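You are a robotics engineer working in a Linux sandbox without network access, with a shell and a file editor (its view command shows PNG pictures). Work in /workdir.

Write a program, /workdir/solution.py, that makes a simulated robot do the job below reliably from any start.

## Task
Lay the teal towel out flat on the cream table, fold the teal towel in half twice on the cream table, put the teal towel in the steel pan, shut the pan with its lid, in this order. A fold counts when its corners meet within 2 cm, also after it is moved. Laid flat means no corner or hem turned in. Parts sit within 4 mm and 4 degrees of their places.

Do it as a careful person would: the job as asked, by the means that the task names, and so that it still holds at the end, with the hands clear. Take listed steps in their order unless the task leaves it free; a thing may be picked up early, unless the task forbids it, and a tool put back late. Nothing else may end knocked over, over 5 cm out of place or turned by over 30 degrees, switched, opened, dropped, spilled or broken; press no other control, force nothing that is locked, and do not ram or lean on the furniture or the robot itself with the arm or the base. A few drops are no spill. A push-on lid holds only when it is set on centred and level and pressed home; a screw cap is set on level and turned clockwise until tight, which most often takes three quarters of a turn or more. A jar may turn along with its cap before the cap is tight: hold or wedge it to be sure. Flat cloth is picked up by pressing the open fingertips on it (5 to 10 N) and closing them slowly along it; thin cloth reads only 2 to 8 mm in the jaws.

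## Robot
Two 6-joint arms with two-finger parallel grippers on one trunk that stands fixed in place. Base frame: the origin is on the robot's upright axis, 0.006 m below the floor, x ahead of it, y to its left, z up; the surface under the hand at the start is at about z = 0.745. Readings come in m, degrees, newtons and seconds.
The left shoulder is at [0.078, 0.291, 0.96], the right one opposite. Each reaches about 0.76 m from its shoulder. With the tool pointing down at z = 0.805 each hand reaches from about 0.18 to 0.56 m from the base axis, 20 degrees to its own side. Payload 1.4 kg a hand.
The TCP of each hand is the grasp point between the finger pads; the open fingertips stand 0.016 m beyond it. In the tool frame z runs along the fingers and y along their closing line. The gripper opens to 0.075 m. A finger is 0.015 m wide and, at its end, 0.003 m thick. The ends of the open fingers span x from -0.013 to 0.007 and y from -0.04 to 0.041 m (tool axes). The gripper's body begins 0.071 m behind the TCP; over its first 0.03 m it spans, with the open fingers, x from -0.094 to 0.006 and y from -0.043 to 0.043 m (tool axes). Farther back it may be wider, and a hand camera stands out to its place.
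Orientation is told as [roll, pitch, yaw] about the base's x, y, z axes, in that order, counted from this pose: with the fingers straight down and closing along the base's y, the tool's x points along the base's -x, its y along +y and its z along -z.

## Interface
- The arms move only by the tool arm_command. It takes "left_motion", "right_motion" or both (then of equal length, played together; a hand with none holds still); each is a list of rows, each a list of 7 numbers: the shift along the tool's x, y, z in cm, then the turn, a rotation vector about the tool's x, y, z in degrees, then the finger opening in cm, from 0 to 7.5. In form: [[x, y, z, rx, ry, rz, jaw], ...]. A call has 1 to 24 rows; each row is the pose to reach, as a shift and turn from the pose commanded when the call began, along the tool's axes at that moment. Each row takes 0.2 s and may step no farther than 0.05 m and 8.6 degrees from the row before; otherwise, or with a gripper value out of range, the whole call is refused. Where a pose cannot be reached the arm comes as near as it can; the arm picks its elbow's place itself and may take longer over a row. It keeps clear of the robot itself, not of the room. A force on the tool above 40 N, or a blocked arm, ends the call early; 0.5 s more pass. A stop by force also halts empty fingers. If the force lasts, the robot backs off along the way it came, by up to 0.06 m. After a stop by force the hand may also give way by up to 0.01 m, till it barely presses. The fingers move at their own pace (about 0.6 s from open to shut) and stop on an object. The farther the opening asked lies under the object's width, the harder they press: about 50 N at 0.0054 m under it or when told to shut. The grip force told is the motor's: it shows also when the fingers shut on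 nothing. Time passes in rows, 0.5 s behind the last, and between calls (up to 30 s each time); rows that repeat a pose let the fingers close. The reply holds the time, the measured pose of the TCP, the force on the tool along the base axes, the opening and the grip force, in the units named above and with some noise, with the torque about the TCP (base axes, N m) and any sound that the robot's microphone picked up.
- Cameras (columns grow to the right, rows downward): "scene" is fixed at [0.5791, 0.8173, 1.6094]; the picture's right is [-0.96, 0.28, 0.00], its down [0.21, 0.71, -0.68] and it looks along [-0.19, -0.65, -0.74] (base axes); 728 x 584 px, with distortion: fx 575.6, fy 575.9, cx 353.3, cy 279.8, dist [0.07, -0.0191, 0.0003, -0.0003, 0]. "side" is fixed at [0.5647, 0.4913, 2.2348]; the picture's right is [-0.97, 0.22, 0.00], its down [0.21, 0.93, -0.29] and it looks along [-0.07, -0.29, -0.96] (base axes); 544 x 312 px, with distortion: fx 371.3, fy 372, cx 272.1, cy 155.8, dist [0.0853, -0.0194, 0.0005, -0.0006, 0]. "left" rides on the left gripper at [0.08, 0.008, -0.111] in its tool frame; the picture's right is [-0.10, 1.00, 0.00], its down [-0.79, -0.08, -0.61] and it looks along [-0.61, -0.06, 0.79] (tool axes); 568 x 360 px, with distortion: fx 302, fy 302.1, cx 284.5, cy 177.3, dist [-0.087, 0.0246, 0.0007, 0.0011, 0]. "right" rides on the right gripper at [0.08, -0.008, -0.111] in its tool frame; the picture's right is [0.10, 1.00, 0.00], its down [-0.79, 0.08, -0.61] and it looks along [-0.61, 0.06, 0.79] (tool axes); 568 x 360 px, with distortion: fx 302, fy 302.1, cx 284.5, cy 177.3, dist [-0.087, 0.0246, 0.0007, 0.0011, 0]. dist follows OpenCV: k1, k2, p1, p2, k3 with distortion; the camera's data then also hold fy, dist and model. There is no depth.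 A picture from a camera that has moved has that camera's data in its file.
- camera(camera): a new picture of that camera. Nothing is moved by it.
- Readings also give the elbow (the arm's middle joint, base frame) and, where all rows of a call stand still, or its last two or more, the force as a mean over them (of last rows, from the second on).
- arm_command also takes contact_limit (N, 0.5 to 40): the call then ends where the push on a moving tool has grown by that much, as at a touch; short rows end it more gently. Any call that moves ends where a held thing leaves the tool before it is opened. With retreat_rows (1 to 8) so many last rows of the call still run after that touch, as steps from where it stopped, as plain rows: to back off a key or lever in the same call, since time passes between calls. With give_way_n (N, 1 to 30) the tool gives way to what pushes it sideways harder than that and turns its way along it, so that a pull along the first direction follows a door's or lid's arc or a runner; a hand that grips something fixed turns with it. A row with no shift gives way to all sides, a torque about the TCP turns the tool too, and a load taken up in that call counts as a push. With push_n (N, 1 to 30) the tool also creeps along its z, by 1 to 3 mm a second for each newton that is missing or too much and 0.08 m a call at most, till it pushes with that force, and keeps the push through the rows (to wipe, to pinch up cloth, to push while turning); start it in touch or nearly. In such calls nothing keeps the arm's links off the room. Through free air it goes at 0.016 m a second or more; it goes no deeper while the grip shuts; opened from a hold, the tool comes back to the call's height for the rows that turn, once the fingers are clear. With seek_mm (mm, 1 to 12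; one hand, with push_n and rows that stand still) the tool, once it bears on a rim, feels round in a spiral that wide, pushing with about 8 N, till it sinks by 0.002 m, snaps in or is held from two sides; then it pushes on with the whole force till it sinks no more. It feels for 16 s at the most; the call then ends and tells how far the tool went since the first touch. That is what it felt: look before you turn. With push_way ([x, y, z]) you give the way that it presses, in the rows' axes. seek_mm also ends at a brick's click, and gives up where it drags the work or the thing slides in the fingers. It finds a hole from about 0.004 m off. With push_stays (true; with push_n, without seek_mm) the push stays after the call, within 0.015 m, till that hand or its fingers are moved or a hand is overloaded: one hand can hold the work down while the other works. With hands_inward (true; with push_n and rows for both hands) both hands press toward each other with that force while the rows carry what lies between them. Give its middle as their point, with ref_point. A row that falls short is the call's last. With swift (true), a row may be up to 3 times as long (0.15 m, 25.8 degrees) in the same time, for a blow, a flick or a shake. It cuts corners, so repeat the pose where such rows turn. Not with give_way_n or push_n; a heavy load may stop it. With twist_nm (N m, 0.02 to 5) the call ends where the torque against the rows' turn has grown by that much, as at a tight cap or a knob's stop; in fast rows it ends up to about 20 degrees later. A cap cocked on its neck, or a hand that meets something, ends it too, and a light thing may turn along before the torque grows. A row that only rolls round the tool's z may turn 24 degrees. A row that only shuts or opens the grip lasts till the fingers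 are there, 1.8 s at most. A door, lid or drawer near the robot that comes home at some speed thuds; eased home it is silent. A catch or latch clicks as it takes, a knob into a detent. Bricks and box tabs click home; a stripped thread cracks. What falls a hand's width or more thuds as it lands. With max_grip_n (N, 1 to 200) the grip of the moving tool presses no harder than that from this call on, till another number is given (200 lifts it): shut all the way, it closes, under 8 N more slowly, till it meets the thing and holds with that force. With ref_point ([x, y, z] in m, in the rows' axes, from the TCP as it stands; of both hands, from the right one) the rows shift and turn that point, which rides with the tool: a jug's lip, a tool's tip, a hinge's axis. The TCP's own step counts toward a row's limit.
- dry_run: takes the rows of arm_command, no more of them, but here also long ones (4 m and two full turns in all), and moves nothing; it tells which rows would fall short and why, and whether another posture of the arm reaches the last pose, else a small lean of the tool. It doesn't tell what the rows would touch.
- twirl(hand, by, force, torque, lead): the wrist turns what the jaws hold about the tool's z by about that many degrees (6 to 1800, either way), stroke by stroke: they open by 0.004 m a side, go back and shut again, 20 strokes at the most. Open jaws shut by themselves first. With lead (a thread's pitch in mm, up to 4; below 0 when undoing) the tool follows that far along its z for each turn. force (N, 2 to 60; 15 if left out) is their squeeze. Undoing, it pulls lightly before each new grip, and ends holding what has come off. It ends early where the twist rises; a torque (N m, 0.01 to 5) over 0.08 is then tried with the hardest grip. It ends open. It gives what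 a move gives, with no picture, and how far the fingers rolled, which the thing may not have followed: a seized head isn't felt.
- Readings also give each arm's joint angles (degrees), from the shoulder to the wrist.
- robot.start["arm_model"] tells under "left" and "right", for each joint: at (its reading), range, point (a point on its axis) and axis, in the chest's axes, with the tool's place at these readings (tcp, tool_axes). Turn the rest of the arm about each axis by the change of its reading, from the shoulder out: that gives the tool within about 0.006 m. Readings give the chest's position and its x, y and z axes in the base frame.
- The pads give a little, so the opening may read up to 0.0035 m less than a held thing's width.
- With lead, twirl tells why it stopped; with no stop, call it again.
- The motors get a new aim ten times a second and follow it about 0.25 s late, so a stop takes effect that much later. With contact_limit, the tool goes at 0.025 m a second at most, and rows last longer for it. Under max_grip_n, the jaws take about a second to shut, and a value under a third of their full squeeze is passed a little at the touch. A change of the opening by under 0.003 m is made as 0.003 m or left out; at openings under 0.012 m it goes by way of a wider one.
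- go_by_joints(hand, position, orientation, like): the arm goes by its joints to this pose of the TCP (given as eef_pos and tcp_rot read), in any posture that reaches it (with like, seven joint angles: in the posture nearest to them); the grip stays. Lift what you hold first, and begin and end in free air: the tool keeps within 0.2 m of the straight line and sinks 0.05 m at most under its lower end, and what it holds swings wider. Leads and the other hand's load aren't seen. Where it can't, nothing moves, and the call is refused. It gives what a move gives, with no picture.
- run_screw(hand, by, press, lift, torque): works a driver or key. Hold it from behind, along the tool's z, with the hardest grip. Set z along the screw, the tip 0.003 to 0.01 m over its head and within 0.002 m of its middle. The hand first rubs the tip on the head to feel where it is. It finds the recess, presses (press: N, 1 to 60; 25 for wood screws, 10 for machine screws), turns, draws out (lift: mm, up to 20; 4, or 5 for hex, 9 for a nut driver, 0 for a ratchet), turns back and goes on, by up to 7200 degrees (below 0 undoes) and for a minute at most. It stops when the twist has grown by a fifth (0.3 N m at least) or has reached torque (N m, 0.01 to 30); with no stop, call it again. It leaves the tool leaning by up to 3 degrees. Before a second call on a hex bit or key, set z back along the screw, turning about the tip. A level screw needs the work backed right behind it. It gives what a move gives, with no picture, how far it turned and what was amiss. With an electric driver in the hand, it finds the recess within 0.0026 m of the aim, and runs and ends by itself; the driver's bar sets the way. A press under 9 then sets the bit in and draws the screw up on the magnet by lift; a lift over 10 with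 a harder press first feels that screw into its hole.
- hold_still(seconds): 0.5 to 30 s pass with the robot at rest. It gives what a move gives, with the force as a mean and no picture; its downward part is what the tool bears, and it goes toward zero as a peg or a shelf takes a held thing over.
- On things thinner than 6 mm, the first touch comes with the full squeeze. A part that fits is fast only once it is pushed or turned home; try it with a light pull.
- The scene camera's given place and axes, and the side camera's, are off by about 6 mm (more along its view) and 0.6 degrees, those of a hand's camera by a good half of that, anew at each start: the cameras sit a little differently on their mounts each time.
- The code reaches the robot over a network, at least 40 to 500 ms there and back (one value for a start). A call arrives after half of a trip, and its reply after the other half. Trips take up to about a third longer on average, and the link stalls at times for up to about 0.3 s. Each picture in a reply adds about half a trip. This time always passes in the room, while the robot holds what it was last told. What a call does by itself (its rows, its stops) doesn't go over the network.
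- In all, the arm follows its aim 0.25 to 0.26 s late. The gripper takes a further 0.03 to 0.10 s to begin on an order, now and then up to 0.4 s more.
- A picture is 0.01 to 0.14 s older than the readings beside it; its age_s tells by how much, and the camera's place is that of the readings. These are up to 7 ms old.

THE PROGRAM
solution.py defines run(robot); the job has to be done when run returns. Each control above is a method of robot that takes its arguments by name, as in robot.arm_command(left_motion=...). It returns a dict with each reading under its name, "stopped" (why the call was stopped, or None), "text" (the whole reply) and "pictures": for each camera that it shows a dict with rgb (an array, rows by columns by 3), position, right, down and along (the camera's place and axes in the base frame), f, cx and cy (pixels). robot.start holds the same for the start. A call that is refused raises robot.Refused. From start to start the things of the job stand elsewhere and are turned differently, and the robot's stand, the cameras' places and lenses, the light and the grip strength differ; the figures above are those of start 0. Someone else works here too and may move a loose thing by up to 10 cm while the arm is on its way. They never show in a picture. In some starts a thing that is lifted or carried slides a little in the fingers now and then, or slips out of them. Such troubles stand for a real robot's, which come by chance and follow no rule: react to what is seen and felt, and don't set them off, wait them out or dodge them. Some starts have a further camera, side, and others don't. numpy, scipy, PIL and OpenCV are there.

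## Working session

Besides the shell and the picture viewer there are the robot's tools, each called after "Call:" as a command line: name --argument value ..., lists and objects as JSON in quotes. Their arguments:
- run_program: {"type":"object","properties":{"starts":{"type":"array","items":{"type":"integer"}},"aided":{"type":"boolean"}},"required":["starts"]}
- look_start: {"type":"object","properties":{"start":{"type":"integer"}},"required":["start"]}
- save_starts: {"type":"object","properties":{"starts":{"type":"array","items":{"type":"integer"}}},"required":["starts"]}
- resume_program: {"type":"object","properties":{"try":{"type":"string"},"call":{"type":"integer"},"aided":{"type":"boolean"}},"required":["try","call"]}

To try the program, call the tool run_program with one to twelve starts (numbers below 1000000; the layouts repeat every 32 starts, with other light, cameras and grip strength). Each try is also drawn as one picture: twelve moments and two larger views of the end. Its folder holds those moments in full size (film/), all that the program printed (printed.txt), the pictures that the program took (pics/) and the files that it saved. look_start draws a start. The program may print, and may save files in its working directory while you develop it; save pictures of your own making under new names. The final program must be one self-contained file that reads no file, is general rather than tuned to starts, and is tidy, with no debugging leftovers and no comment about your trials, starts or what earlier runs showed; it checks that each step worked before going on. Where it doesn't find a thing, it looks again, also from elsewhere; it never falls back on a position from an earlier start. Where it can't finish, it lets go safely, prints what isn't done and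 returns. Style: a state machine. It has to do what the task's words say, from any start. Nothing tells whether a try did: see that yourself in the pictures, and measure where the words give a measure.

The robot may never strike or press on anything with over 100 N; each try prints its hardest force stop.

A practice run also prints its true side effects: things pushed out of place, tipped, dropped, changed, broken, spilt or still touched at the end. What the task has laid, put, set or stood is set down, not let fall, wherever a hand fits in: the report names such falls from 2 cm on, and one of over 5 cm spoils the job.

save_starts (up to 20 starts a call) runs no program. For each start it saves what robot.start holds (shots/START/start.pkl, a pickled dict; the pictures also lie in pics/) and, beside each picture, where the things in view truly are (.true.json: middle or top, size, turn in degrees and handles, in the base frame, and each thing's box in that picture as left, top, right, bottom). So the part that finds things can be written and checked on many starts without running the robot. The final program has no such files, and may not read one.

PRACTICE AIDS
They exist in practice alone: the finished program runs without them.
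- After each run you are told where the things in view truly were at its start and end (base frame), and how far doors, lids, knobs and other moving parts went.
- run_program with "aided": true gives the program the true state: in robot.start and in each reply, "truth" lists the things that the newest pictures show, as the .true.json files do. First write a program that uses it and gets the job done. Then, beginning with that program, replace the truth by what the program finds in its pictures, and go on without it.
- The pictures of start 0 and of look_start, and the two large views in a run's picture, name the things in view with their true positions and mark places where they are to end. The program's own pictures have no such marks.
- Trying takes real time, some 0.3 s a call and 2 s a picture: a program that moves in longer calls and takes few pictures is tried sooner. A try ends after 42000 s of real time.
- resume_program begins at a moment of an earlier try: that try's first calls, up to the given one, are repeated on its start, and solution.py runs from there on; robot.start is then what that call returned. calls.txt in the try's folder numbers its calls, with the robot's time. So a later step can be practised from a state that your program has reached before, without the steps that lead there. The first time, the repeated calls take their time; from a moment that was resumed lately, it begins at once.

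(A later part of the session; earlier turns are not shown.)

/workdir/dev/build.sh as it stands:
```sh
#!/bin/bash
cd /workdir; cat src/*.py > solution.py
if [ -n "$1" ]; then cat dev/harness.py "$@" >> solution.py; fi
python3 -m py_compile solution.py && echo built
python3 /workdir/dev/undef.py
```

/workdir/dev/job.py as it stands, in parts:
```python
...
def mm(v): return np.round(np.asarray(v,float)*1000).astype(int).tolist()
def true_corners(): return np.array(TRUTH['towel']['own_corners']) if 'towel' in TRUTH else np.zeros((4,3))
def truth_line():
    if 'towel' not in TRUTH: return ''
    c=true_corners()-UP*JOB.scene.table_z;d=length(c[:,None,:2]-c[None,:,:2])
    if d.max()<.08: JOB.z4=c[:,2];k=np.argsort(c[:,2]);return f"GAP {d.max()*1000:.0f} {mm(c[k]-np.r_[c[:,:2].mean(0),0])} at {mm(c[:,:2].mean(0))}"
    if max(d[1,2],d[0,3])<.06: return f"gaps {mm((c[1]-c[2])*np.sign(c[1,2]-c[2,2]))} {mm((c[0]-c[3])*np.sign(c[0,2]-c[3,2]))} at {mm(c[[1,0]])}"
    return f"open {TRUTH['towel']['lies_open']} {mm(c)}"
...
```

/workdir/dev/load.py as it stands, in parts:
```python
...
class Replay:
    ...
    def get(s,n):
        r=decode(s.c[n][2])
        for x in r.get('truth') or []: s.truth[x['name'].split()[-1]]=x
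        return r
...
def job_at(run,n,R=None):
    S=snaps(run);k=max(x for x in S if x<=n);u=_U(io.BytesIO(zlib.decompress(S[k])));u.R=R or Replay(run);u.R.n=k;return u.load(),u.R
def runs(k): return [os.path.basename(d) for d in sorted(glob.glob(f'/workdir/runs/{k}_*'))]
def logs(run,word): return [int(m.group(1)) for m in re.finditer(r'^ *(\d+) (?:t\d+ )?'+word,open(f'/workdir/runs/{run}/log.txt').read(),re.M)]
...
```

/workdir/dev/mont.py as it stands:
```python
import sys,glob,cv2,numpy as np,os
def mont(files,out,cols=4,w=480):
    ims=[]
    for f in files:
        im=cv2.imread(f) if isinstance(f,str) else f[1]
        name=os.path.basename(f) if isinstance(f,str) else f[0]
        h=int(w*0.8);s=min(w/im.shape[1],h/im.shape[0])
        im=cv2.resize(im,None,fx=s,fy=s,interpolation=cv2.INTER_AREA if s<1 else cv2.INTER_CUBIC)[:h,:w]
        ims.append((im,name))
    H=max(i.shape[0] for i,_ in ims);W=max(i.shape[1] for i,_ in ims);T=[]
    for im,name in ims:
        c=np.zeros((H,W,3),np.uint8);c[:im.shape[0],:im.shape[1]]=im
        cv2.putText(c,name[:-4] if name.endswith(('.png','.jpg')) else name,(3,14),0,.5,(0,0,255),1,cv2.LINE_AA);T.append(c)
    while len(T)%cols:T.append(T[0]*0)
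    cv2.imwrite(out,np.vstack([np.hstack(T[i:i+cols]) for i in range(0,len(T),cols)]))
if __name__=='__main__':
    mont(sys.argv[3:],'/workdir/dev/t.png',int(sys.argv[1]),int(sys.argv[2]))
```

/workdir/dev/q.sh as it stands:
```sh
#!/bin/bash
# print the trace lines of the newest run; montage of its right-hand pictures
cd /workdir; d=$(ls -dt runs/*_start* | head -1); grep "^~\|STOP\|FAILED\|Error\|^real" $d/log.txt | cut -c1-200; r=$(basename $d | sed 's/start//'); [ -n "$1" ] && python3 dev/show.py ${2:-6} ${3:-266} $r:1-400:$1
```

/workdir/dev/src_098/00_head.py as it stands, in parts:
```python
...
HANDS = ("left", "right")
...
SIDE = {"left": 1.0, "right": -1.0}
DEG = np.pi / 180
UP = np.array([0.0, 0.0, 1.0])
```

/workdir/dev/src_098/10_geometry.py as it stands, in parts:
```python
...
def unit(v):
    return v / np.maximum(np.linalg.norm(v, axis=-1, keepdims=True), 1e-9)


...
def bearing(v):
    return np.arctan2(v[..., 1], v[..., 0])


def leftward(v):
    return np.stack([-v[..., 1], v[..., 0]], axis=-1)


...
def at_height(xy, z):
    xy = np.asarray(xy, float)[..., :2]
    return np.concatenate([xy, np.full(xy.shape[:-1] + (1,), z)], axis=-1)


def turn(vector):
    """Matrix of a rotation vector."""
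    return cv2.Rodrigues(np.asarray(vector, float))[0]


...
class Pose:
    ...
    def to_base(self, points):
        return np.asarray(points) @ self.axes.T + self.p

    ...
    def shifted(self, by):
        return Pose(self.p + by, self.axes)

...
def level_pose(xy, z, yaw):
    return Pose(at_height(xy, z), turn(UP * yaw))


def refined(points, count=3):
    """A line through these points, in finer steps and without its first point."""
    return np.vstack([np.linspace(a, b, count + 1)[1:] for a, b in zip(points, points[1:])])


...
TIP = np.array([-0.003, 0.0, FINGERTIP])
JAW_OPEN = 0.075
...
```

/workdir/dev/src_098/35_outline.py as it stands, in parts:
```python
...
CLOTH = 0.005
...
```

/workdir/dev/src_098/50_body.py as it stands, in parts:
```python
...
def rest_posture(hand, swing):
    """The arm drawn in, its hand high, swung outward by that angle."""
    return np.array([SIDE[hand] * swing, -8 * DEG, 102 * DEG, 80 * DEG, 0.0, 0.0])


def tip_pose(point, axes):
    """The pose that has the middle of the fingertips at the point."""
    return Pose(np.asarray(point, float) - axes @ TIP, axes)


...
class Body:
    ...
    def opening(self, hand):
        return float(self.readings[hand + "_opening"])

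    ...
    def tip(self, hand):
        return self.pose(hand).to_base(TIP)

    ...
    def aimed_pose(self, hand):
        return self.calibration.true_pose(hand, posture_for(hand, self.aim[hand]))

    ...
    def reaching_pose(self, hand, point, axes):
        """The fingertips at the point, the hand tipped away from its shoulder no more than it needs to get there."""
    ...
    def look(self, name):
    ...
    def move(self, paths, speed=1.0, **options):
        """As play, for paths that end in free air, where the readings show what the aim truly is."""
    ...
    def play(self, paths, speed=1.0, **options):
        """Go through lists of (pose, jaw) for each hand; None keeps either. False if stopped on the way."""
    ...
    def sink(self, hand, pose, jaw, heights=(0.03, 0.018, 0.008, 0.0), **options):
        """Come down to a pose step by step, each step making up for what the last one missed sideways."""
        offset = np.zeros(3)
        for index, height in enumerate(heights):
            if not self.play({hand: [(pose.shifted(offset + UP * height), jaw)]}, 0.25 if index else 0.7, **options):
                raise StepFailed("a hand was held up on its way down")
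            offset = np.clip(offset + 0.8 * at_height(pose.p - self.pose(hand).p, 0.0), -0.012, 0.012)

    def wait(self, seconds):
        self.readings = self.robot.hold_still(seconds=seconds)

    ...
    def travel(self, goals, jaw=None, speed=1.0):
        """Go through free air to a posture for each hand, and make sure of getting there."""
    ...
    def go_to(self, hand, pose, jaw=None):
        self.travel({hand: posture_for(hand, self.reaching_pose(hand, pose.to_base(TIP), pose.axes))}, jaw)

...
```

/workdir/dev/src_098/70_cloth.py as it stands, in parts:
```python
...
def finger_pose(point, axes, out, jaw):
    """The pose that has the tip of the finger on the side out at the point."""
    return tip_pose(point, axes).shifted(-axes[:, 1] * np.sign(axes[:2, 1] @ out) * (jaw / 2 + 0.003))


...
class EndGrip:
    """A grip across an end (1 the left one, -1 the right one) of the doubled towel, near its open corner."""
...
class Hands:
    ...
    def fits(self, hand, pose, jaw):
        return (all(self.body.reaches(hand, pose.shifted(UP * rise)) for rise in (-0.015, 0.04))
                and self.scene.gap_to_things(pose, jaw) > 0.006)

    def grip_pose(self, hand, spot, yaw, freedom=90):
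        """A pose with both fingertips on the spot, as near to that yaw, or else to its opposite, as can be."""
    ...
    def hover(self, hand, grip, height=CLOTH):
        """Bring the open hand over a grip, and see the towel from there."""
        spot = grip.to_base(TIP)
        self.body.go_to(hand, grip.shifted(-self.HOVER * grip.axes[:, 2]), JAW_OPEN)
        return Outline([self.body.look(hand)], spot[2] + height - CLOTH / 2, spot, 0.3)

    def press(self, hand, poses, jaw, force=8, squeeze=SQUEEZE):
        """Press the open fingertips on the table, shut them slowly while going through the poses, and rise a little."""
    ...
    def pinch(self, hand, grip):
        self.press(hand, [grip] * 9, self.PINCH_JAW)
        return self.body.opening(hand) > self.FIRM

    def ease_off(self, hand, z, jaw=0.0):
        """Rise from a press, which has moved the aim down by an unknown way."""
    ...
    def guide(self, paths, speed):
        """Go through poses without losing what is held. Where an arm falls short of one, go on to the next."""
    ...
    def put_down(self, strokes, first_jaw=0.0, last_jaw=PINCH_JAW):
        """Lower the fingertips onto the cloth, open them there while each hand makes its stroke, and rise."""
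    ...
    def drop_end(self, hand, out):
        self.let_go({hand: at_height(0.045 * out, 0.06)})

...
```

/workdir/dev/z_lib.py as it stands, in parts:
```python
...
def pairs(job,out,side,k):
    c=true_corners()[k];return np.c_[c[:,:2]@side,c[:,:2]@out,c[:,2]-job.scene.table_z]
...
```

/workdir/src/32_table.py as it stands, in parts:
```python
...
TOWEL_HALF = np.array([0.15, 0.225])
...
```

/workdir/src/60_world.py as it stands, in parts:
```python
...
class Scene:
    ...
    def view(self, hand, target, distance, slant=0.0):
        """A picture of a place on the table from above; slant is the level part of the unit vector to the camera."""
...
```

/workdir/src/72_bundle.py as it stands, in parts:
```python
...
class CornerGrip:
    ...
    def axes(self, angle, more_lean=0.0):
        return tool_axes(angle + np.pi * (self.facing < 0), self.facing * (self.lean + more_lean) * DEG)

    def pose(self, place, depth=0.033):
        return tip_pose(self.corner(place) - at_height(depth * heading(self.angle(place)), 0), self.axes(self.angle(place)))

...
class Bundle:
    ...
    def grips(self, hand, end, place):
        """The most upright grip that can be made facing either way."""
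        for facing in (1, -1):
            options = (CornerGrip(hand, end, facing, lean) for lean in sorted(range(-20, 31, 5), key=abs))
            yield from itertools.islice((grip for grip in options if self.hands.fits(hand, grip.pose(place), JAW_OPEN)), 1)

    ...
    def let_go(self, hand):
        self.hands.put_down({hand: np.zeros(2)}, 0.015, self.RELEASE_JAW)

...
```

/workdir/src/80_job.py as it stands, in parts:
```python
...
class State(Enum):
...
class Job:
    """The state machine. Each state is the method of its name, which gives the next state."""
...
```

View /workdir/dev/t.png

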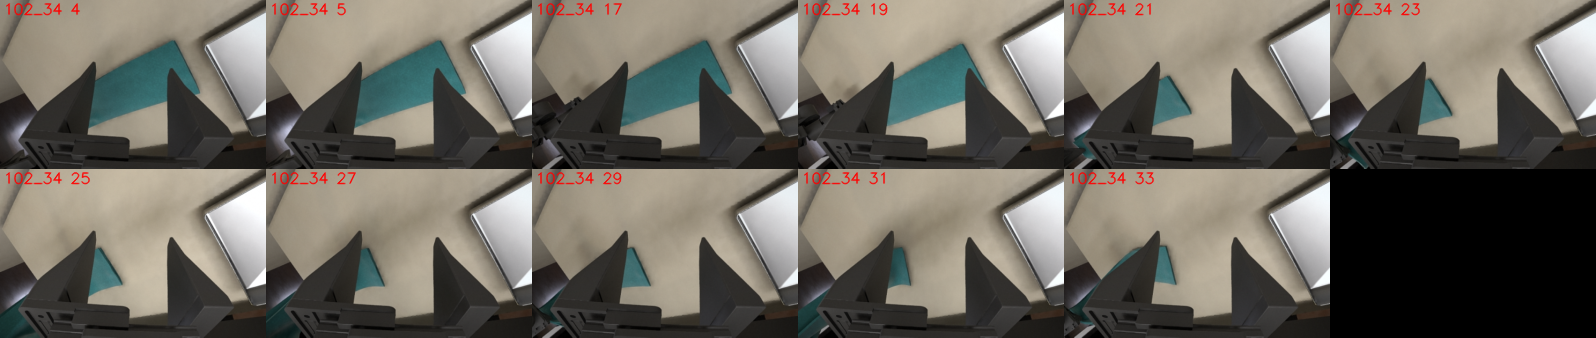

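```bash
cd /workdir && cat > dev/z3.py <<'E'
def _f(self):
    body, scene, hands, corners = self.body, self.scene, self.hands, self.shape.corners
    hand,other,end='right','left',-1;out=unit(corners[1,end]-corners[1,-end]);side=-end*leftward(out);z=scene.table_z
    body.look('scene');c=true_corners();o=np.argsort(c[:,:2]@out);lo=o[:2][np.argsort(c[o[:2],2])];hi=o[2:][np.argsort(c[o[2:],2])]
    def st(tag):
        body.look('scene');a=pairs(self,out,side,lo);b=pairs(self,out,side,hi);t=body.tip(hand)
        print('~',ROBOT.n,tag,'low',mm(a[1]-a[0]),'at',mm(a[0]),'up',mm(b[1]-b[0]),'at',mm(b[0]),'tip',mm([t[:2]@side,t[:2]@out,t[2]-z]),f'o{body.opening(hand)*1000:.1f}')
    st('start')
    place=level_pose(corners[1,end]-TOWEL_HALF/2@[side,out],z,bearing(side));grip=min(self.bundle.grips(hand,end,place),key=lambda g:abs(g.lean));print('~',grip)
    body.travel({other:rest_posture(other,100*DEG)})
    hands.hover(hand,grip.pose(place));hands.press(hand,[grip.pose(place,.033)]*13,JAW_OPEN,4,15);st('took')
    L=body.tip(hand)[:2]-.06*side-.0*out;T=lambda d:-d*DEG*at_height(leftward(out),0)
    def go(steps,tip0):
        pts=refined(np.array([np.r_[body.aimed_pose(hand).to_base(TIP),tip0]]+[np.r_[L-out*s+side*a,z+h,t] for s,a,h,t in steps]))
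        hands.guide({hand:[body.reaching_pose(hand,p[:3],turn(T(p[3]))@grip.pose(place).axes) for p in pts]},.4);st(str(steps[-1]));return steps[-1][-1]
    t=go([(0.02,.06,.1,0),(.05,.0,.3,10),(.05,-.04,.48,20)],0)
    t=go([(-.04,-.04,.48,20)],t);body.wait(1)
    for k in range(2):
        t=go([(-.02,-.04,.43,30),(.08,-.02,.38,40)],t)
        t=go([(.18,0,.3,40),(.28,.02,.22,40),(.35,.02,.17,40)],t)
        if k==0: t=go([(.2,0,.33,30),(-.04,-.04,.48,20)],t);body.wait(1)
    g=true_corners()[lo,:2].mean(0)-.023*(out+side)-L;s,a=-g@out,g@side
    t=go([(s+.26,a,.21,30),(s+.128,a,.14,10),(s+.048,a,.07,0)],t)
    t=go([(s+.013,a,.04,0),(s,a,.02,0)],t)
    self.bundle.let_go(hand);st('off');scene.view(hand,L+g-.08*out-.05*side,.35);print('~',truth_line())
    return State.STOW
Job.fold_again=_f
E
dev/build.sh dev/snap.py dev/job.py dev/z_lib.py dev/z3.py
```

```text
built
undefined set() set() unused {'scoop', 'trial'}
```

Call:
resume_program --try "099_start34" --call 285 --aided true

```text
start 34: the program ran to its end; ended at 544 s after 27 calls; force stops 0; side effects: face towel is still touched; picture: runs/103_start34/film.png
truly, at the start (base frame, m): teal towel middle [0.397, 0.07, 0.76], its own corners [[0.495, 0.107, 0.743], [0.384, -0.011, 0.741], [0.442, 0.024, 0.789], [0.316, 0.199, 0.741]], 26% lying open; cream table top [0.478, 0.038, 0.738], turned -87.0 degrees; steel pan top [0.319, -0.289, 0.742], turned -176.0 degrees; steel pan middle [0.319, -0.289, 0.768], turned -176.0 degrees; clear pan lid middle [0.394, 0.478, 0.758], turned 11.0 degrees
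truly, at the end (base frame, m): teal towel middle [0.347, 0.017, 0.929], its own corners [[0.34, -0.043, 0.752], [0.345, 0.005, 1.148], [0.353, -0.002, 1.141], [0.315, -0.105, 0.748]], 13% lying open; cream table top [0.478, 0.038, 0.738], turned -87.0 degrees; steel pan top [0.319, -0.289, 0.742], turned -176.0 degrees; steel pan middle [0.319, -0.289, 0.768], turned -176.0 degrees; clear pan lid middle [0.277, 0.543, 0.758], turned 94.0 degrees
```

```bash
cd /workdir; cat dev/show.py; dev/q.sh sr 5 320
```

```text
exec(open('/workdir/dev/load.py').read())
# usage: show.py cols w run:from-to[:cam] ...
ims=[]
for a in sys.argv[3:]:
    a=a.split(':');C=calls(a[0].replace('_','_start'))
    for part in a[1].split(','):
        lo,hi=(part.split('-')*2)[:2]
        for n in range(int(lo),min(int(hi)+1,len(C))):
            for k,v in C[n][2]['pictures'].items():
                if len(a)>2 and k[0] not in a[2]:continue
                im=cv2.imdecode(v['rgb'],1)[...,::-1]
                if k=='scene' and len(a)>2 and 'z' in a[2]:
                    p=Picture(k,dict(v,rgb=im[...,::-1]));lab,m=ndimage.label(p.towel)
                    if m:
                        r,c=np.nonzero(lab==np.bincount(lab.ravel())[1:].argmax()+1);w=max(130,np.ptp(c)//2+15,int(np.ptp(r)*.63)+15);h=int(w*.8)
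                        im=np.pad(im,((300,300),(300,300),(0,0)));y=(r.min()+r.max())//2+300;x=(c.min()+c.max())//2+300;im=im[y-h:y+h,x-w:x+w]
                if k!='scene' and len(a)>2 and 'c' in a[2]:im=im[10:270,122:447]
                ims.append((f'{a[0]} {n}',np.ascontiguousarray(im)))
mont(ims,'/workdir/dev/t.png',int(sys.argv[1]),int(sys.argv[2]))
~ 3 start low [-11, -3, 6] at [464, -354, 1] up [3, -3, 7] at [451, 91, 1] tip [321, 101, 235] o74.7
~ CornerGrip(hand='right', end=-1, facing=1, lean=0)
~ 19 took low [-5, 2, 6] at [474, -338, 1] up [-7, -11, 19] at [453, 86, 30] tip [431, 58, 21] o6.7
~ 22 (0.05, -0.04, 0.48, 20) low [1, 3, 34] at [356, 75, 64] up [-9, -3, 8] at [335, 41, 483] tip [330, 9, 471] o6.5
~ 24 (-0.04, -0.04, 0.48, 20) low [-3, 4, 35] at [342, 186, 73] up [-9, -4, 8] at [331, 124, 489] tip [330, 95, 476] o6.5
~ 27 (0.08, -0.02, 0.38, 40) low [20, -61, 5] at [318, 108, 6] up [-9, -7, 7] at [354, 9, 401] tip [353, -22, 385] o6.5
   FAILED at 27 reaching_pose:952 < go:2725 < _f:2730
real 108 cpu 1
```

View /workdir/dev/t.png

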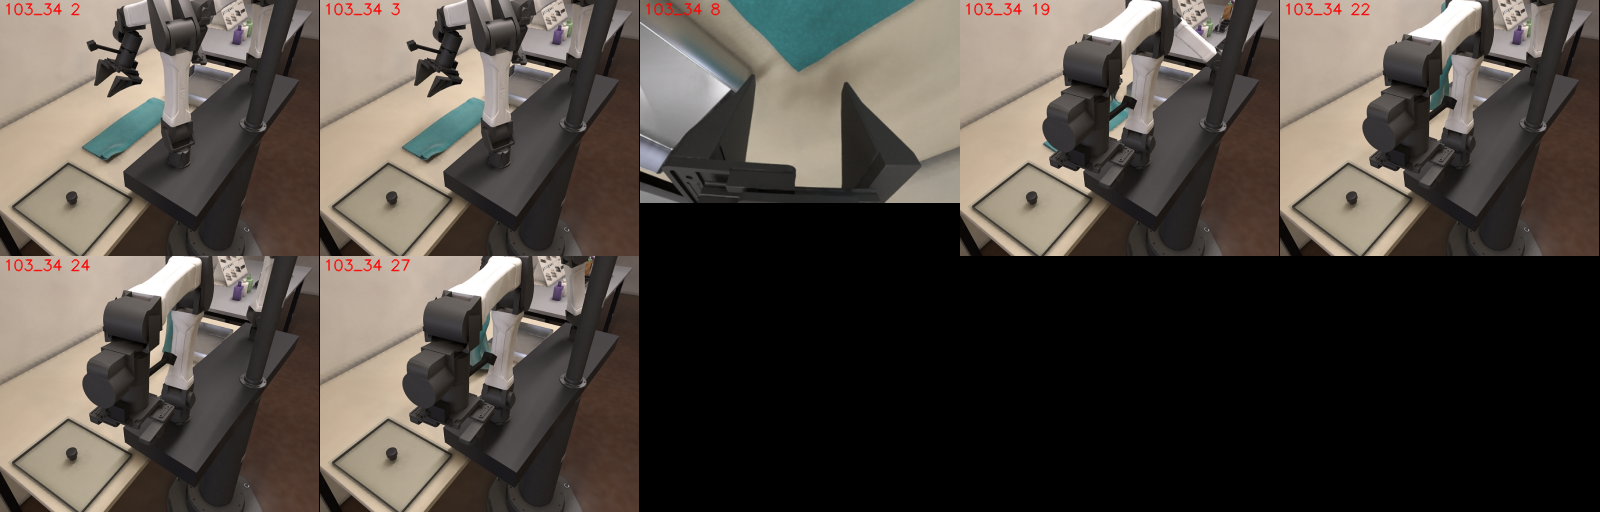

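```bash
cd /workdir; grep "^~" runs/101_start34/log.txt | cut -c1-200; python3 dev/show.py 6 266 101_34:1-400:lc
```

```text
~13 l t40 f2 | s13 z-1 F-0,4| s-6 z-1 F6,6 mv[-4,-5] z[1,8] after [-2, -3]
~25 l t50 f2 | s12 z-1 F0,4| s-13 z0 F2,1 mv[-8,-8] z[1,9] after [-7, -5]
~nofit left 60 False
~nofit left 60 False
~39 l t50 f0 | s12 z-0 F0,3| s-16 z-0 F3,4 mv[-8,-9] z[2,15] after [-1, -1]
~nofit left 60 False
~55 l t50 f2 | s11 z-0 F0,4| s-9 z-0 F7,1 mv[-2,-4] z[1,15]| s-27 z11 F0,0 mv[-5,-14] z[1,30] o13.2 d[9,24] after [12, 11]
~nofit left 60 False
```

View /workdir/dev/t.png

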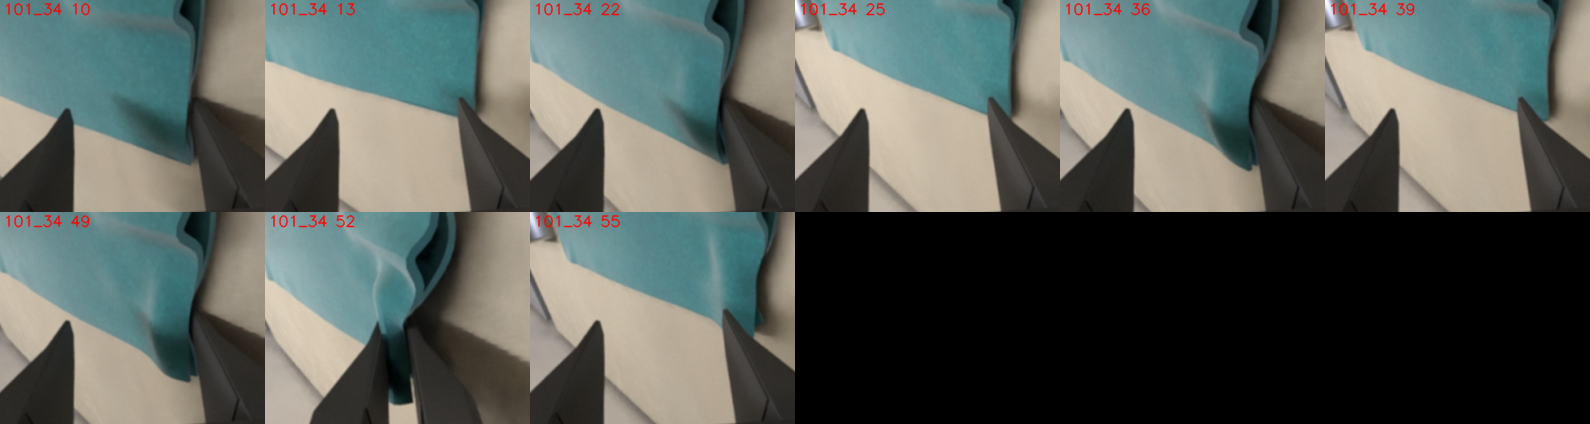

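```bash
cd /workdir && cat dev/t88.py; python3 dev/t88.py 098 | cut -c1-170;  python3 dev/t88.py 099 | cut -c1-170
```

```text
exec(open('/workdir/dev/load.py').read())
for k in sys.argv[1:]:
 for run in runs(k):
    R=None
    for n in logs(run,'took 2'):
        job,R=job_at(run,n,R);b=job.body;z=job.scene.table_z
        T=lambda i:next((np.array(x['own_corners']) for x in R.c[i][2].get('truth') or [] if 'towel' in x['name']),None)
        hand='left' if R.c[n][2]['left_opening']<.03 else 'right'
        P=[i for i in range(n-8,n) if 'push_n' in R.c[i][1]];o=[]
        for i in P+[n]:
            b.readings=R.c[i][2];p=b.pose(hand);jaw=b.opening(hand);f=[p.to_base(TIP+[0,s*jaw/2,0]) for s in (1,-1)];f.sort(key=lambda q:q[2])
            if i==P[0]: C=T(i);k2=np.argsort(length(C-f[0]))[:2];k2=k2[np.argsort(C[k2,2])];far=np.argmax(length(C-f[0]));out=unit((f[0]-f[1])[:2])
            F=np.array(b.readings[hand+'_wrist_force'])
            o.append(f"| s{1000*(f[0]-C[k2[0]])[:2]@out:3.0f} z{1000*(f[0][2]-z):2.0f} t{np.arccos(-p.axes[2,2])/DEG:.0f} F{F[:2]@out:.0f},{F[2]:.0f}")
        print(f"{run[9:]:2} {n:4} o{jaw*1000:4.1f}",*o,'moved',*(1000*(T(n)-C)[np.r_[k2,far],:2]@out).round().astype(int))
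33  225 o 3.8 | s 10 z 1 t28 F-1,4 | s-24 z 6 t29 F3,7 | s-24 z18 t28 F-1,0 moved -15 -13 0
35  393 o 4.0 | s 11 z-1 t28 F1,4 | s-26 z 2 t29 F3,7 | s-26 z19 t29 F-1,-1 moved -9 -18 0
35  635 o 4.2 | s 11 z-1 t28 F2,4 | s-21 z 1 t28 F2,9 | s-23 z23 t28 F1,-2 moved -17 -20 0
36  323 o 5.2 | s 10 z-2 t28 F0,4 | s-22 z-2 t29 F5,7 | s-28 z22 t29 F-1,-1 moved -15 -17 2
37  388 o14.0 | s  5 z-0 t28 F-0,5 | s-23 z 1 t28 F3,10 | s-26 z20 t29 F0,-2 moved -4 -16 0
37  541 o 4.2 | s  6 z-1 t28 F1,4 | s-24 z 1 t29 F3,8 | s-25 z25 t28 F0,-0 moved -7 -40 0
38  241 o 4.7 | s 13 z 1 t27 F0,4 | s-22 z 2 t29 F1,8 | s-25 z24 t29 F1,-2 moved -12 -22 2
38  357 o 4.3 | s 17 z 0 t28 F-1,5 | s-16 z 4 t29 F3,7 | s-15 z23 t28 F-2,1 moved -13 -26 0
38  692 o 4.7 | s 12 z 0 t28 F-0,4 | s-30 z 3 t29 F2,8 | s-30 z23 t29 F-0,-1 moved -14 -25 0
39  308 o 2.8 | s  8 z 1 t30 F1,6 | s-30 z 5 t32 F3,8 | s-29 z23 t30 F1,-1 moved -5 -18 0
39  419 o 3.8 | s  7 z 1 t30 F1,7 | s-28 z 6 t33 F2,10 | s-29 z20 t30 F-1,-1 moved -10 -23 0
39  712 o 4.3 | s  7 z 1 t28 F1,5 | s-38 z 8 t31 F-1,2 | s-39 z19 t29 F1,-1 moved -29 -26 0
40  262 o 4.4 | s  9 z 1 t28 F0,4 | s-30 z 6 t30 F1,10 | s-29 z19 t28 F-0,-2 moved -19 -15 0
40  546 o 4.0 | s  7 z 1 t28 F0,5 | s-17 z 0 t28 F1,7 | s-23 z23 t29 F-1,-1 moved -15 -13 0
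41  270 o 4.2 | s 11 z-0 t28 F1,4 | s-18 z 1 t27 F3,7 | s-22 z23 t28 F-1,-0 moved -16 -11 0
42  301 o12.5 | s  9 z 1 t28 F1,6 | s-26 z 1 t29 F-0,9 | s-27 z16 t29 F-1,0 moved -11 -17 0
42  411 o 4.1 | s 14 z 1 t28 F-2,4 | s-18 z 2 t30 F2,12 | s-18 z21 t28 F-0,-2 moved -4 -14 0
42  610 o16.5 | s  6 z 1 t28 F-0,3 | s-30 z 1 t29 F1,7 | s-30 z15 t29 F-0,-0 moved -16 -17 0
42  722 o15.7 | s  7 z 1 t28 F-0,4 | s-27 z 1 t30 F3,6 | s-28 z16 t29 F0,-2 moved -12 -17 0
43  257 o 3.8 | s 10 z 1 t30 F1,7 | s-32 z 7 t33 F2,5 | s-31 z21 t31 F0,-1 moved -17 -25 0
43  458 o 3.8 | s 10 z 1 t30 F1,6 | s-27 z 7 t33 F-1,3 | s-23 z19 t30 F0,-1 moved -7 -19 0
44  230 o 3.9 | s 12 z-2 t28 F-0,3 | s-25 z 3 t29 F4,10 | s-24 z22 t28 F2,-3 moved -18 -25 0
44  498 o 4.2 | s  9 z-1 t28 F-1,5 | s-24 z 2 t29 F2,10 | s-26 z20 t28 F0,-1 moved -11 -11 0
34  304 o 4.0 | s 13 z-0 t28 F-0,3 | s-29 z 3 t29 F4,8 | s-30 z22 t29 F-1,-1 moved -13 -20 0
34  636 o 4.0 | s 11 z-1 t28 F0,4 | s-30 z 7 t30 F2,9 | s-28 z24 t28 F-2,0 moved -15 -31 0
34  912 o13.5 | s 15 z-1 t28 F-1,5 | s-29 z 1 t30 F1,9 | s-32 z15 t29 F0,-2 moved -12 -21 0
39  589 o 3.6 | s  6 z 1 t30 F1,5 | s-23 z 5 t30 F1,-1 | s-36 z 6 t35 F2,11 | s-36 z23 t31 F-0,0 moved -14 -27 0
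39  959 o 3.9 | s 11 z 1 t31 F1,6 | s-22 z 6 t30 F1,0 | s-32 z 3 t34 F3,11 | s-30 z22 t30 F0,-2 moved -25 -30 0
43  555 o 4.2 | s  6 z-0 t28 F2,5 | s-21 z-0 t28 F-1,-0 | s-39 z 2 t32 F1,11 | s-38 z22 t28 F-0,-2 moved -19 -33 0
45  561 o 4.5 | s  8 z-2 t28 F0,4 | s-33 z 2 t29 F2,8 | s-33 z20 t29 F1,-2 moved -8 -17 0
46  235 o11.0 | s 13 z-1 t28 F0,5 | s-25 z-0 t29 F2,9 | s-26 z18 t28 F0,0 moved -11 -30 0
46  472 o 3.8 | s 13 z-1 t28 F0,4 | s-30 z 1 t29 F3,8 | s-32 z18 t29 F1,-1 moved -16 -26 0
47  886 o 4.1 | s  7 z-0 t28 F0,4 | s-43 z 6 t30 F2,9 | s-42 z23 t28 F0,-0 moved -20 -25 0
48  357 o14.5 | s  7 z-2 t27 F0,4 | s-37 z-1 t29 F4,10 | s-36 z17 t29 F2,-1 moved -20 -21 0
48  534 o 4.1 | s  5 z-2 t28 F-0,5 | s-38 z 3 t29 F2,11 | s-37 z19 t29 F-0,-2 moved -15 -23 0
49  274 o 4.3 | s 14 z 0 t28 F1,5 | s-30 z 6 t30 F2,7 | s-28 z18 t29 F1,-2 moved -9 -42 0
49  491 o 3.9 | s 10 z 0 t27 F0,4 | s-34 z 6 t29 F4,7 | s-32 z22 t28 F-0,-1 moved -26 -37 0
49  895 o 3.9 | s 10 z 0 t27 F-2,4 | s-33 z 5 t29 F4,10 | s-34 z23 t28 F-1,-1 moved -19 -24 0
50  243 o 4.6 | s  7 z-2 t28 F1,5 | s-41 z 3 t30 F1,11 | s-37 z18 t29 F-1,-1 moved -25 -22 0
51  287 o 9.5 | s 18 z 1 t27 F0,5 | s-24 z 2 t29 F2,8 | s-25 z19 t29 F-1,1 moved -11 -20 0
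51  397 o 3.5 | s 17 z 1 t27 F-1,5 | s-28 z 5 t29 F2,5 | s-27 z22 t29 F0,-2 moved -10 -26 0
51  731 o 4.2 | s 15 z 1 t27 F1,4 | s-22 z 4 t29 F3,10 | s-25 z20 t29 F1,-1 moved -18 -25 0
53  387 o 4.3 | s  9 z-0 t28 F1,6 | s-37 z 6 t30 F2,7 | s-38 z23 t28 F1,-2 moved -11 -27 0
53  743 o13.9 | s  7 z-1 t28 F0,3 | s-32 z 1 t28 F4,7 | s-33 z22 t29 F-0,-1 moved -21 -24 0
54  722 o 4.3 | s 11 z 7 t28 F0,9 | s-37 z 6 t30 F1,4 | s-37 z27 t29 F1,-2 moved -11 -27 0
```

```bash
cd /workdir && cat >> dev/z_lib.py <<'E'
def bite(job,hand,tag,way,fc=.048,force=6):
    b,H,z=job.body,job.hands,job.scene.table_z;end=int(SIDE[hand]);g=EndGrip(hand,end,0,0)
    b.look('scene');c=true_corners();o=np.argsort(-end*c[:,1]);k=o[:2][np.argsort(c[o[:2],2])];out=unit((c[o[:2]].mean(0)-c[o[2:]].mean(0))[:2]);side=-end*leftward(out)
    a=pairs(job,out,side,k);corner=c[k,:2].mean(0);spot=at_height(corner-fc*side,z)
    edge=H.hover(hand,tip_pose(spot,g.axes(bearing(out),0)),1.4*CLOTH).edge(out,spot[:2])
    W=np.vstack([way[0][:3]]+[np.linspace(p[:3],q[:3],q[3]+1)[1:] for p,q in zip(way,way[1:])])
    rows=[(finger_pose(at_height(edge+out*s/1e3,z),g.axes(bearing(out),t),out,j/1e3),j/1e3) for s,j,t in W];grip,jaw=rows[0]
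    if not H.fits(hand,grip,jaw): print('~nofit');return
    push=dict(push_way=(-grip.axes[2]).tolist(),max_grip_n=40)
    b.go_to(hand,grip.shifted(UP*.04),jaw);b.sink(hand,grip,jaw,(.025,.012,0));b.play({hand:[(None,jaw)]*4},push_n=force,**push);off=b.aimed_pose(hand).p-grip.p
    ok=b.play({hand:[(p.shifted(off),j) for p,j in rows[1:]]},push_n=force+6,**push);t=b.tip(hand)
    if not ok: b.play({hand:[(None,b.opening(hand)/2),(None,0),(None,0)]},push_n=force+6,**push)
    H.ease_off(hand,rows[-1][0].p[2]+.025);b.move({hand:[(b.aimed_pose(hand).shifted(at_height(out*.022,0)),0)]},.4);b.look(hand)
    c2=true_corners();d=-(c2[k]-b.tip(hand))@b.pose(hand).axes[:,2];op=b.opening(hand);dep=(edge+(c2-c)[o[2:],:2].mean(0)-b.tip(hand)[:2])@out
    H.drop_end(hand,out);b.look('scene');m=pairs(job,out,side,k)
    print(f"~{ROBOT.n} {hand[0]} {tag} {ok} was{mm(a[1]-a[0])} s{(t[:2]-edge)@out*1e3:.0f} z{(t[2]-z)*1e3:.0f} o{op*1e3:.1f} H{mm(d)} d{mm(dep)} now{mm(m[1]-m[0])}".replace(', ',','))
WAYS=dict(a=[(12,75,28),(-22,0,28,8)],b=[(12,38,28),(-7,34,28,3),(-17,0,28,5)],c=[(12,38,28),(-7,34,28,3),(-14,13,28,4),(-14,13,28,1),(-17,28,28,2),(-28,28,28,3),(-32,0,28,4)],
  d=[(12,44,20),(-7,42,20,3),(-20,0,20,6)],e=[(12,36,38),(-12,30,38,3),(-22,0,38,5)])
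E
cat > dev/z4.py <<'E'
def _f(self):
    for v in 'bcd':
        for h in HANDS[::-1]: bite(self,h,v,WAYS[v]);self.body.travel({h:rest_posture(h,0)})
    return State.STOW
Job.fold_again=_f
E
dev/build.sh dev/snap.py dev/job.py dev/z_lib.py dev/z4.py
```

```text
built
undefined set() set() unused {'scoop', 'trial'}
```

Call:
resume_program --try "099_start34" --call 285 --aided true

```text
start 34: the program ran to its end; ended at 615 s after 93 calls; force stops 1, the hardest at 40 N; side effects: none; picture: runs/104_start34/film.png
truly, at the start (base frame, m): teal towel middle [0.397, 0.07, 0.76], its own corners [[0.495, 0.107, 0.743], [0.384, -0.011, 0.741], [0.442, 0.024, 0.789], [0.316, 0.199, 0.741]], 26% lying open; cream table top [0.478, 0.038, 0.738], turned -87.0 degrees; steel pan top [0.319, -0.289, 0.742], turned -176.0 degrees; steel pan middle [0.319, -0.289, 0.768], turned -176.0 degrees; clear pan lid middle [0.394, 0.478, 0.758], turned 11.0 degrees
truly, at the end (base frame, m): teal towel middle [0.401, 0.169, 0.744], its own corners [[0.466, 0.392, 0.747], [0.475, -0.051, 0.752], [0.469, -0.052, 0.741], [0.474, 0.39, 0.741]], 52% lying open; cream table top [0.478, 0.038, 0.738], turned -87.0 degrees; steel pan top [0.299, -0.356, 0.742], turned -175.0 degrees; steel pan middle [0.299, -0.356, 0.768], turned -175.0 degrees; clear pan lid middle [0.277, 0.543, 0.758], turned 94.0 degrees
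```

```bash
cd /workdir; dev/q.sh lrc 6 266
```

```text
~nofit
~21 l b True was[-11,3,6] s-19 z3 o3.7 H[2,13] d14 now[-11,4,5]
   STOP 31 row 15 (right hand): the force on the tool passed its limit at 40 N (the readings are fro
~39 r c False was[3,-4,7] s-22 z5 o4.3 H[-12,6] d15 now[4,-1,8]
~57 l c True was[-11,3,5] s-28 z2 o4.0 H[-8,5] d17 now[-9,4,5]
~74 r d True was[4,-2,7] s-28 z1 o5.0 H[-2,16] d15 now[6,-1,10]
~92 l d True was[-8,3,5] s-22 z4 o4.0 H[-5,12] d17 now[-8,2,6]
real 177 cpu 2
```

View /workdir/dev/t.png

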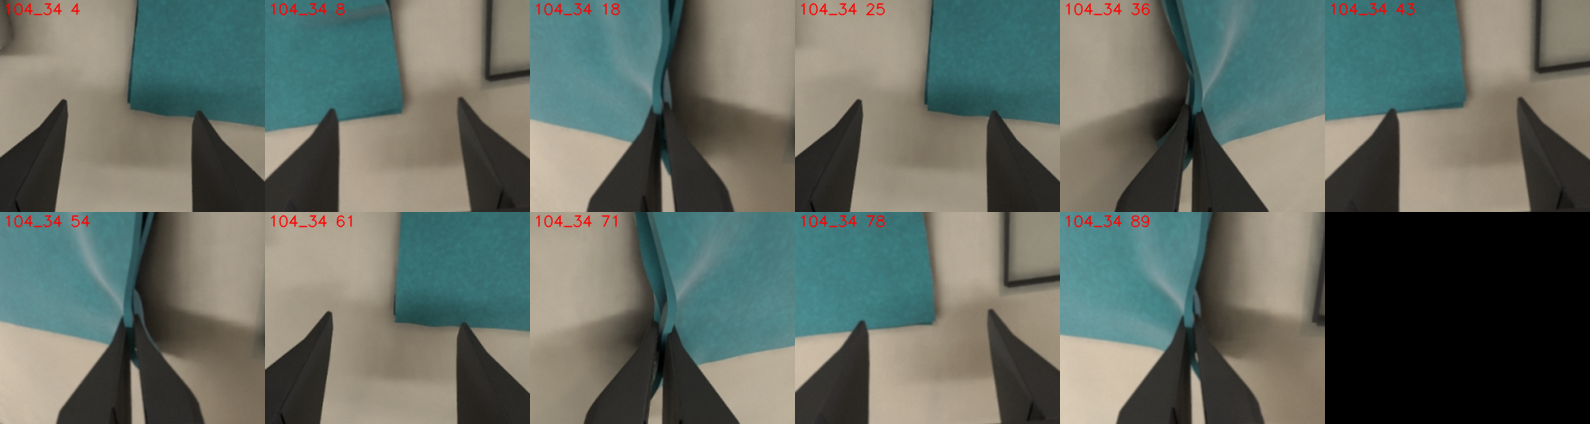

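```bash
cd /workdir; cat > dev/z5.py <<'E'
def _f(self):
    body, scene, hands, s = self.body, self.scene, self.hands, self.shape
    out,side=s.along,s.across
    body.look('scene');c=true_corners();o=np.argsort(c[:,:2]@out);lo=o[:2][np.argsort(c[o[:2],2])];hi=o[2:][np.argsort(c[o[2:],2])]
    def st(tag):
        body.look('scene');a=pairs(self,out,side,lo);b=pairs(self,out,side,hi)
        print('~',ROBOT.n,tag,'R',mm(a[1]-a[0]),'at',mm(a[0]),'L',mm(b[1]-b[0]),'at',mm(b[0]),[mm(body.opening(h)) for h in HANDS])
    st('start')
    for h in HANDS: hands.pinch(h,hands.grip_pose(h,s.corners[1,SIDE[h]]-.017*side-.06*SIDE[h]*out,s.yaw,0))
    st('took')
    for d in ((0,0,.03),(0,-.014,0),(0,-.01,0),(0,0,-.035)):
        body.move({h:[(body.aimed_pose(h).shifted(at_height(d[0]*side+d[1]*out,d[2])),None)] for h in HANDS},.2);st(str(d))
    hands.put_down({h:np.zeros(2) for h in HANDS});st('off')
    for h in HANDS: scene.view(h,s.centre+SIDE[h]*.15*out,.3)
    bite(self,'left','b',WAYS['b'])
    return State.STOW
Job.fold_again=_f
E
dev/build.sh dev/snap.py dev/job.py dev/z_lib.py dev/z5.py
```

```text
built
undefined set() set() unused {'scoop', 'trial'}
```

Call:
resume_program --try "099_start34" --call 285 --aided true

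```text
start 34: the program ran to its end; ended at 563 s after 55 calls; force stops 0; side effects: none; picture: runs/105_start34/film.png
truly, at the start (base frame, m): teal towel middle [0.397, 0.07, 0.76], its own corners [[0.495, 0.107, 0.743], [0.384, -0.011, 0.741], [0.442, 0.024, 0.789], [0.316, 0.199, 0.741]], 26% lying open; cream table top [0.478, 0.038, 0.738], turned -87.0 degrees; steel pan top [0.319, -0.289, 0.742], turned -176.0 degrees; steel pan middle [0.319, -0.289, 0.768], turned -176.0 degrees; clear pan lid middle [0.394, 0.478, 0.758], turned 11.0 degrees
truly, at the end (base frame, m): teal towel middle [0.401, 0.132, 0.745], its own corners [[0.469, 0.336, 0.746], [0.473, -0.073, 0.748], [0.48, -0.084, 0.741], [0.467, 0.311, 0.741]], 50% lying open; cream table top [0.478, 0.038, 0.738], turned -87.0 degrees; steel pan top [0.319, -0.289, 0.742], turned -176.0 degrees; steel pan middle [0.319, -0.289, 0.768], turned -176.0 degrees; clear pan lid middle [0.277, 0.543, 0.758], turned 94.0 degrees
```

```bash
cd /workdir; dev/q.sh lr 4 400
```

```text
~ 3 start R [3, 3, 7] at [453, -80, 1] L [-11, 3, 6] at [455, 365, 1] [75, 75]
~ 24 took R [-1, 17, 8] at [469, -53, 1] L [-5, 3, 6] at [456, 332, 1] [10, 4]
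~ 26 (0, 0, 0.03) R [-3, 43, 14] at [470, -61, 1] L [-4, 14, 13] at [453, 311, 3] [10, 4]
~ 28 (0, -0.014, 0) R [-6, 34, 17] at [470, -62, 1] L [-4, 15, 12] at [454, 299, 5] [10, 4]
~ 30 (0, -0.01, 0) R [-13, 30, 18] at [477, -67, 1] L [-4, 15, 12] at [453, 290, 5] [10, 4]
~ 32 (0, 0, -0.035) R [-8, 30, 7] at [478, -69, 1] L [-5, 13, 0] at [459, 297, 1] [10, 4]
~ 35 off R [-7, 10, 7] at [480, -81, 1] L [1, 34, 0] at [458, 299, 1] [46, 45]
~55 l b True was[-2,-34,0] s-20 z4 o2.5 H[-13,-38] d-1 now[-3,-25,-5]
real 206 cpu 2
```

View /workdir/dev/t.png

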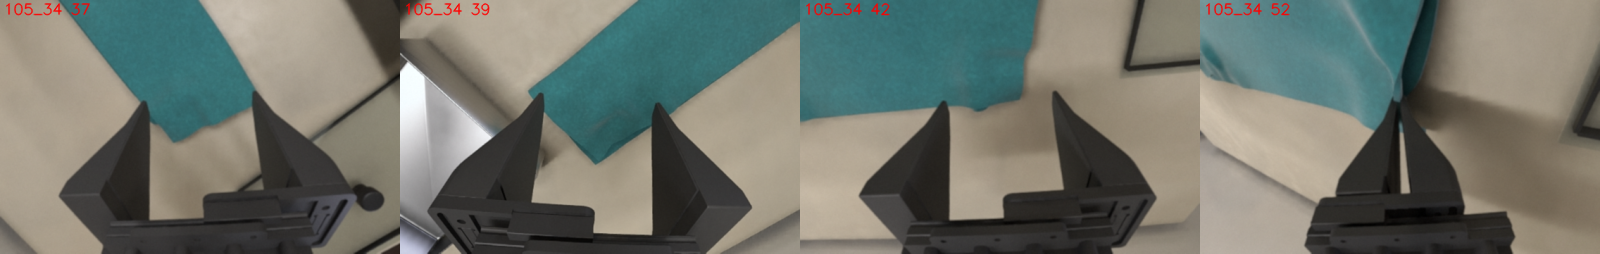

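```bash
cd /workdir; cat > dev/t89.py <<'E'
exec(open('/workdir/dev/load.py').read())
# stow squeezes: corners (aside, out) from the fingertips' middle before, and (aside,out,z) after
M=lambda v:','.join(map(str,np.round(np.asarray(v)*1000).astype(int)))
for k in sys.argv[1:]:
 for run in runs(k):
    R=None
    for n in logs(run,'took o'):
        job,R=job_at(run,n,R);b=job.body;z=job.scene.table_z
        T=lambda i:next((np.array(x['own_corners']) for x in R.c[i][2].get('truth') or [] if 'towel' in x['name']),None)
        hand='left' if R.c[n-1][2]['left_opening']<.03 else 'right'
        P=[i for i in range(n-8,n) if 'push_n' in R.c[i][1]];o=[]
        for i in P+[n-1]:
            b.readings=R.c[i][2];p=b.pose(hand);t=b.tip(hand);C=T(i)
            if i==P[0]: k2=np.argsort(C[:,2]);ax=np.c_[p.axes[:,1],p.axes[:,0]*np.sign((C.mean(0)-t)@p.axes[:,0]),UP];t0=t;pre=' '.join(M(v[:2]) for v in (C[k2]-t)@ax);f=np.sign(ax[:,1]@-p.axes[:,0])
            o.append(f"{M(np.r_[((t-t0)@ax)[1],t[2]-z])}F{b.readings[hand+'_wrist_force'][2]:.0f}r{p.axes[2,1]/DEG:.0f}")
        print(f"{run[9:]:2} {n:4} {hand[0]}{f:+.0f} l{p.axes[2,0]/DEG:.0f} o{b.opening(hand)*1000:4.1f}",*o[:-1],'|',pre,'|',' '.join(M(v) for v in (T(n)[k2]-t)@ax))
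E
python3 dev/t89.py 098 099
```

```text
33  265 l+1 l1 o15.7 0,7F4r0 0,4F12r1 | 3,28 6,31 2,32 4,22 | -3,31,3 0,31,8 4,34,20 4,15,33
33  297 r-1 l-15 o19.5 0,6F5r-0 -3,2F11r0 | -5,39 5,37 4,41 -3,29 | -6,36,8 1,33,9 1,33,31 -8,23,31
35  434 l+1 l1 o14.7 0,8F5r1 1,10F1r3 1,5F10r4 | 5,31 6,34 15,27 -3,31 | 0,34,-12 2,35,11 4,26,25 -7,23,28
36  361 l+1 l0 o 9.6 0,7F4r0 2,3F13r6 | 24,11 25,12 16,22 2,26 | -14,11,-17 -5,13,-9 5,20,24 -1,24,30
36  375 l+1 l0 o 6.4 0,1F2r0 2,-5F12r-1 | 10,10 0,6 1,28 17,26 | 4,-2,9 4,-3,4 2,17,21 4,16,32
36  388 l+1 l-1 o11.2 0,9F4r1 2,3F12r6 | 13,22 12,22 5,38 17,39 | -19,21,-17 -7,24,2 0,43,25 6,41,26
37  583 r-1 l0 o11.8 0,8F4r-0 2,4F12r-1 | 4,35 5,21 7,40 -4,32 | -2,38,-14 11,33,4 11,37,24 -4,29,16
40  588 l+1 l0 o14.7 0,8F5r0 3,2F12r0 | 6,24 0,22 2,28 4,14 | 0,23,-8 -3,25,11 4,29,19 4,16,25
40  620 r-1 l0 o18.4 0,5F3r-1 0,0F12r0 | -9,23 3,27 2,35 0,20 | -5,26,0 3,28,16 -1,32,23 -3,24,31
41  311 l+1 l1 o15.0 0,6F4r0 1,0F11r1 | 2,22 1,24 -1,30 1,17 | -4,21,-8 -2,26,12 -1,29,21 3,21,37
41  343 r-1 l-10 o17.3 0,1F4r-1 0,3F0r-0 1,-1F11r0 | 0,28 5,31 3,38 -3,25 | 11,21,-2 6,25,16 5,28,25 0,19,28
44  539 l+1 l0 o13.7 0,8F5r0 1,5F13r2 | 8,32 -4,29 0,32 11,23 | 7,35,-15 -4,27,15 2,29,21 4,25,24
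34  682 l+1 l-1 o 8.5 0,8F3r1 0,-1F0r-1 3,-2F10r-1 | 7,20 1,8 -2,28 12,23 | -3,12,1 -2,-1,10 2,19,19 2,10,14
34  697 l+1 l0 o14.0 0,5F4r0 0,3F11r1 | -6,25 -6,24 -12,35 8,34 | 11,25,-18 -3,25,5 -7,36,17 3,30,23
43  600 r-1 l0 o15.6 0,6F4r-1 4,3F11r-3 | -5,28 2,23 -21,28 -1,35 | 4,28,-6 -1,20,6 -13,24,8 -10,32,11
48  577 l+1 l1 o14.5 0,5F5r-0 1,2F13r2 | 5,26 9,33 3,32 2,21 | -4,31,-3 4,36,14 1,32,17 5,22,32
48  611 r-1 l-12 o12.4 0,2F4r0 -1,3F1r2 -2,-1F8r0 | 1,30 -1,36 10,34 8,24 | -6,28,6 -3,28,24 3,28,23 6,22,29
48  626 r-1 l-10 o13.3 0,0F3r-1 1,-2F12r1 | 1,34 -3,25 2,24 -2,16 | 0,23,19 -1,19,37 2,16,41 2,8,58
49  535 l+1 l0 o15.2 0,6F4r0 1,2F11r-1 | -7,20 0,27 0,33 3,23 | -2,22,-2 2,29,4 6,35,20 5,15,33
49  940 r-1 l0 o12.9 0,8F3r-1 3,3F11r-1 | 8,28 10,29 9,35 3,22 | -10,25,-17 9,29,7 12,31,15 3,21,28
50  289 r+1 l0 o15.0 0,5F4r-0 0,0F12r1 | -6,22 -4,21 -2,30 -10,18 | -5,20,-1 -3,23,12 -1,29,24 -6,20,32
53  431 r+1 l0 o11.8 0,8F5r-1 7,-2F12r-1 | -11,20 -6,19 -3,28 -19,21 | -4,8,0 2,8,14 4,16,25 -4,14,17
53  446 r+1 l-3 o11.5 0,5F4r-0 4,1F10r-4 | -13,13 -8,11 -20,18 -6,21 | 1,14,1 5,11,7 -2,16,21 1,18,27
53  462 r+1 l0 o13.0 0,7F4r-0 2,9F2r-5 2,4F10r-5 | -2,19 -4,16 -19,24 -5,26 | 13,17,-5 4,17,15 -3,21,17 0,20,32
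```

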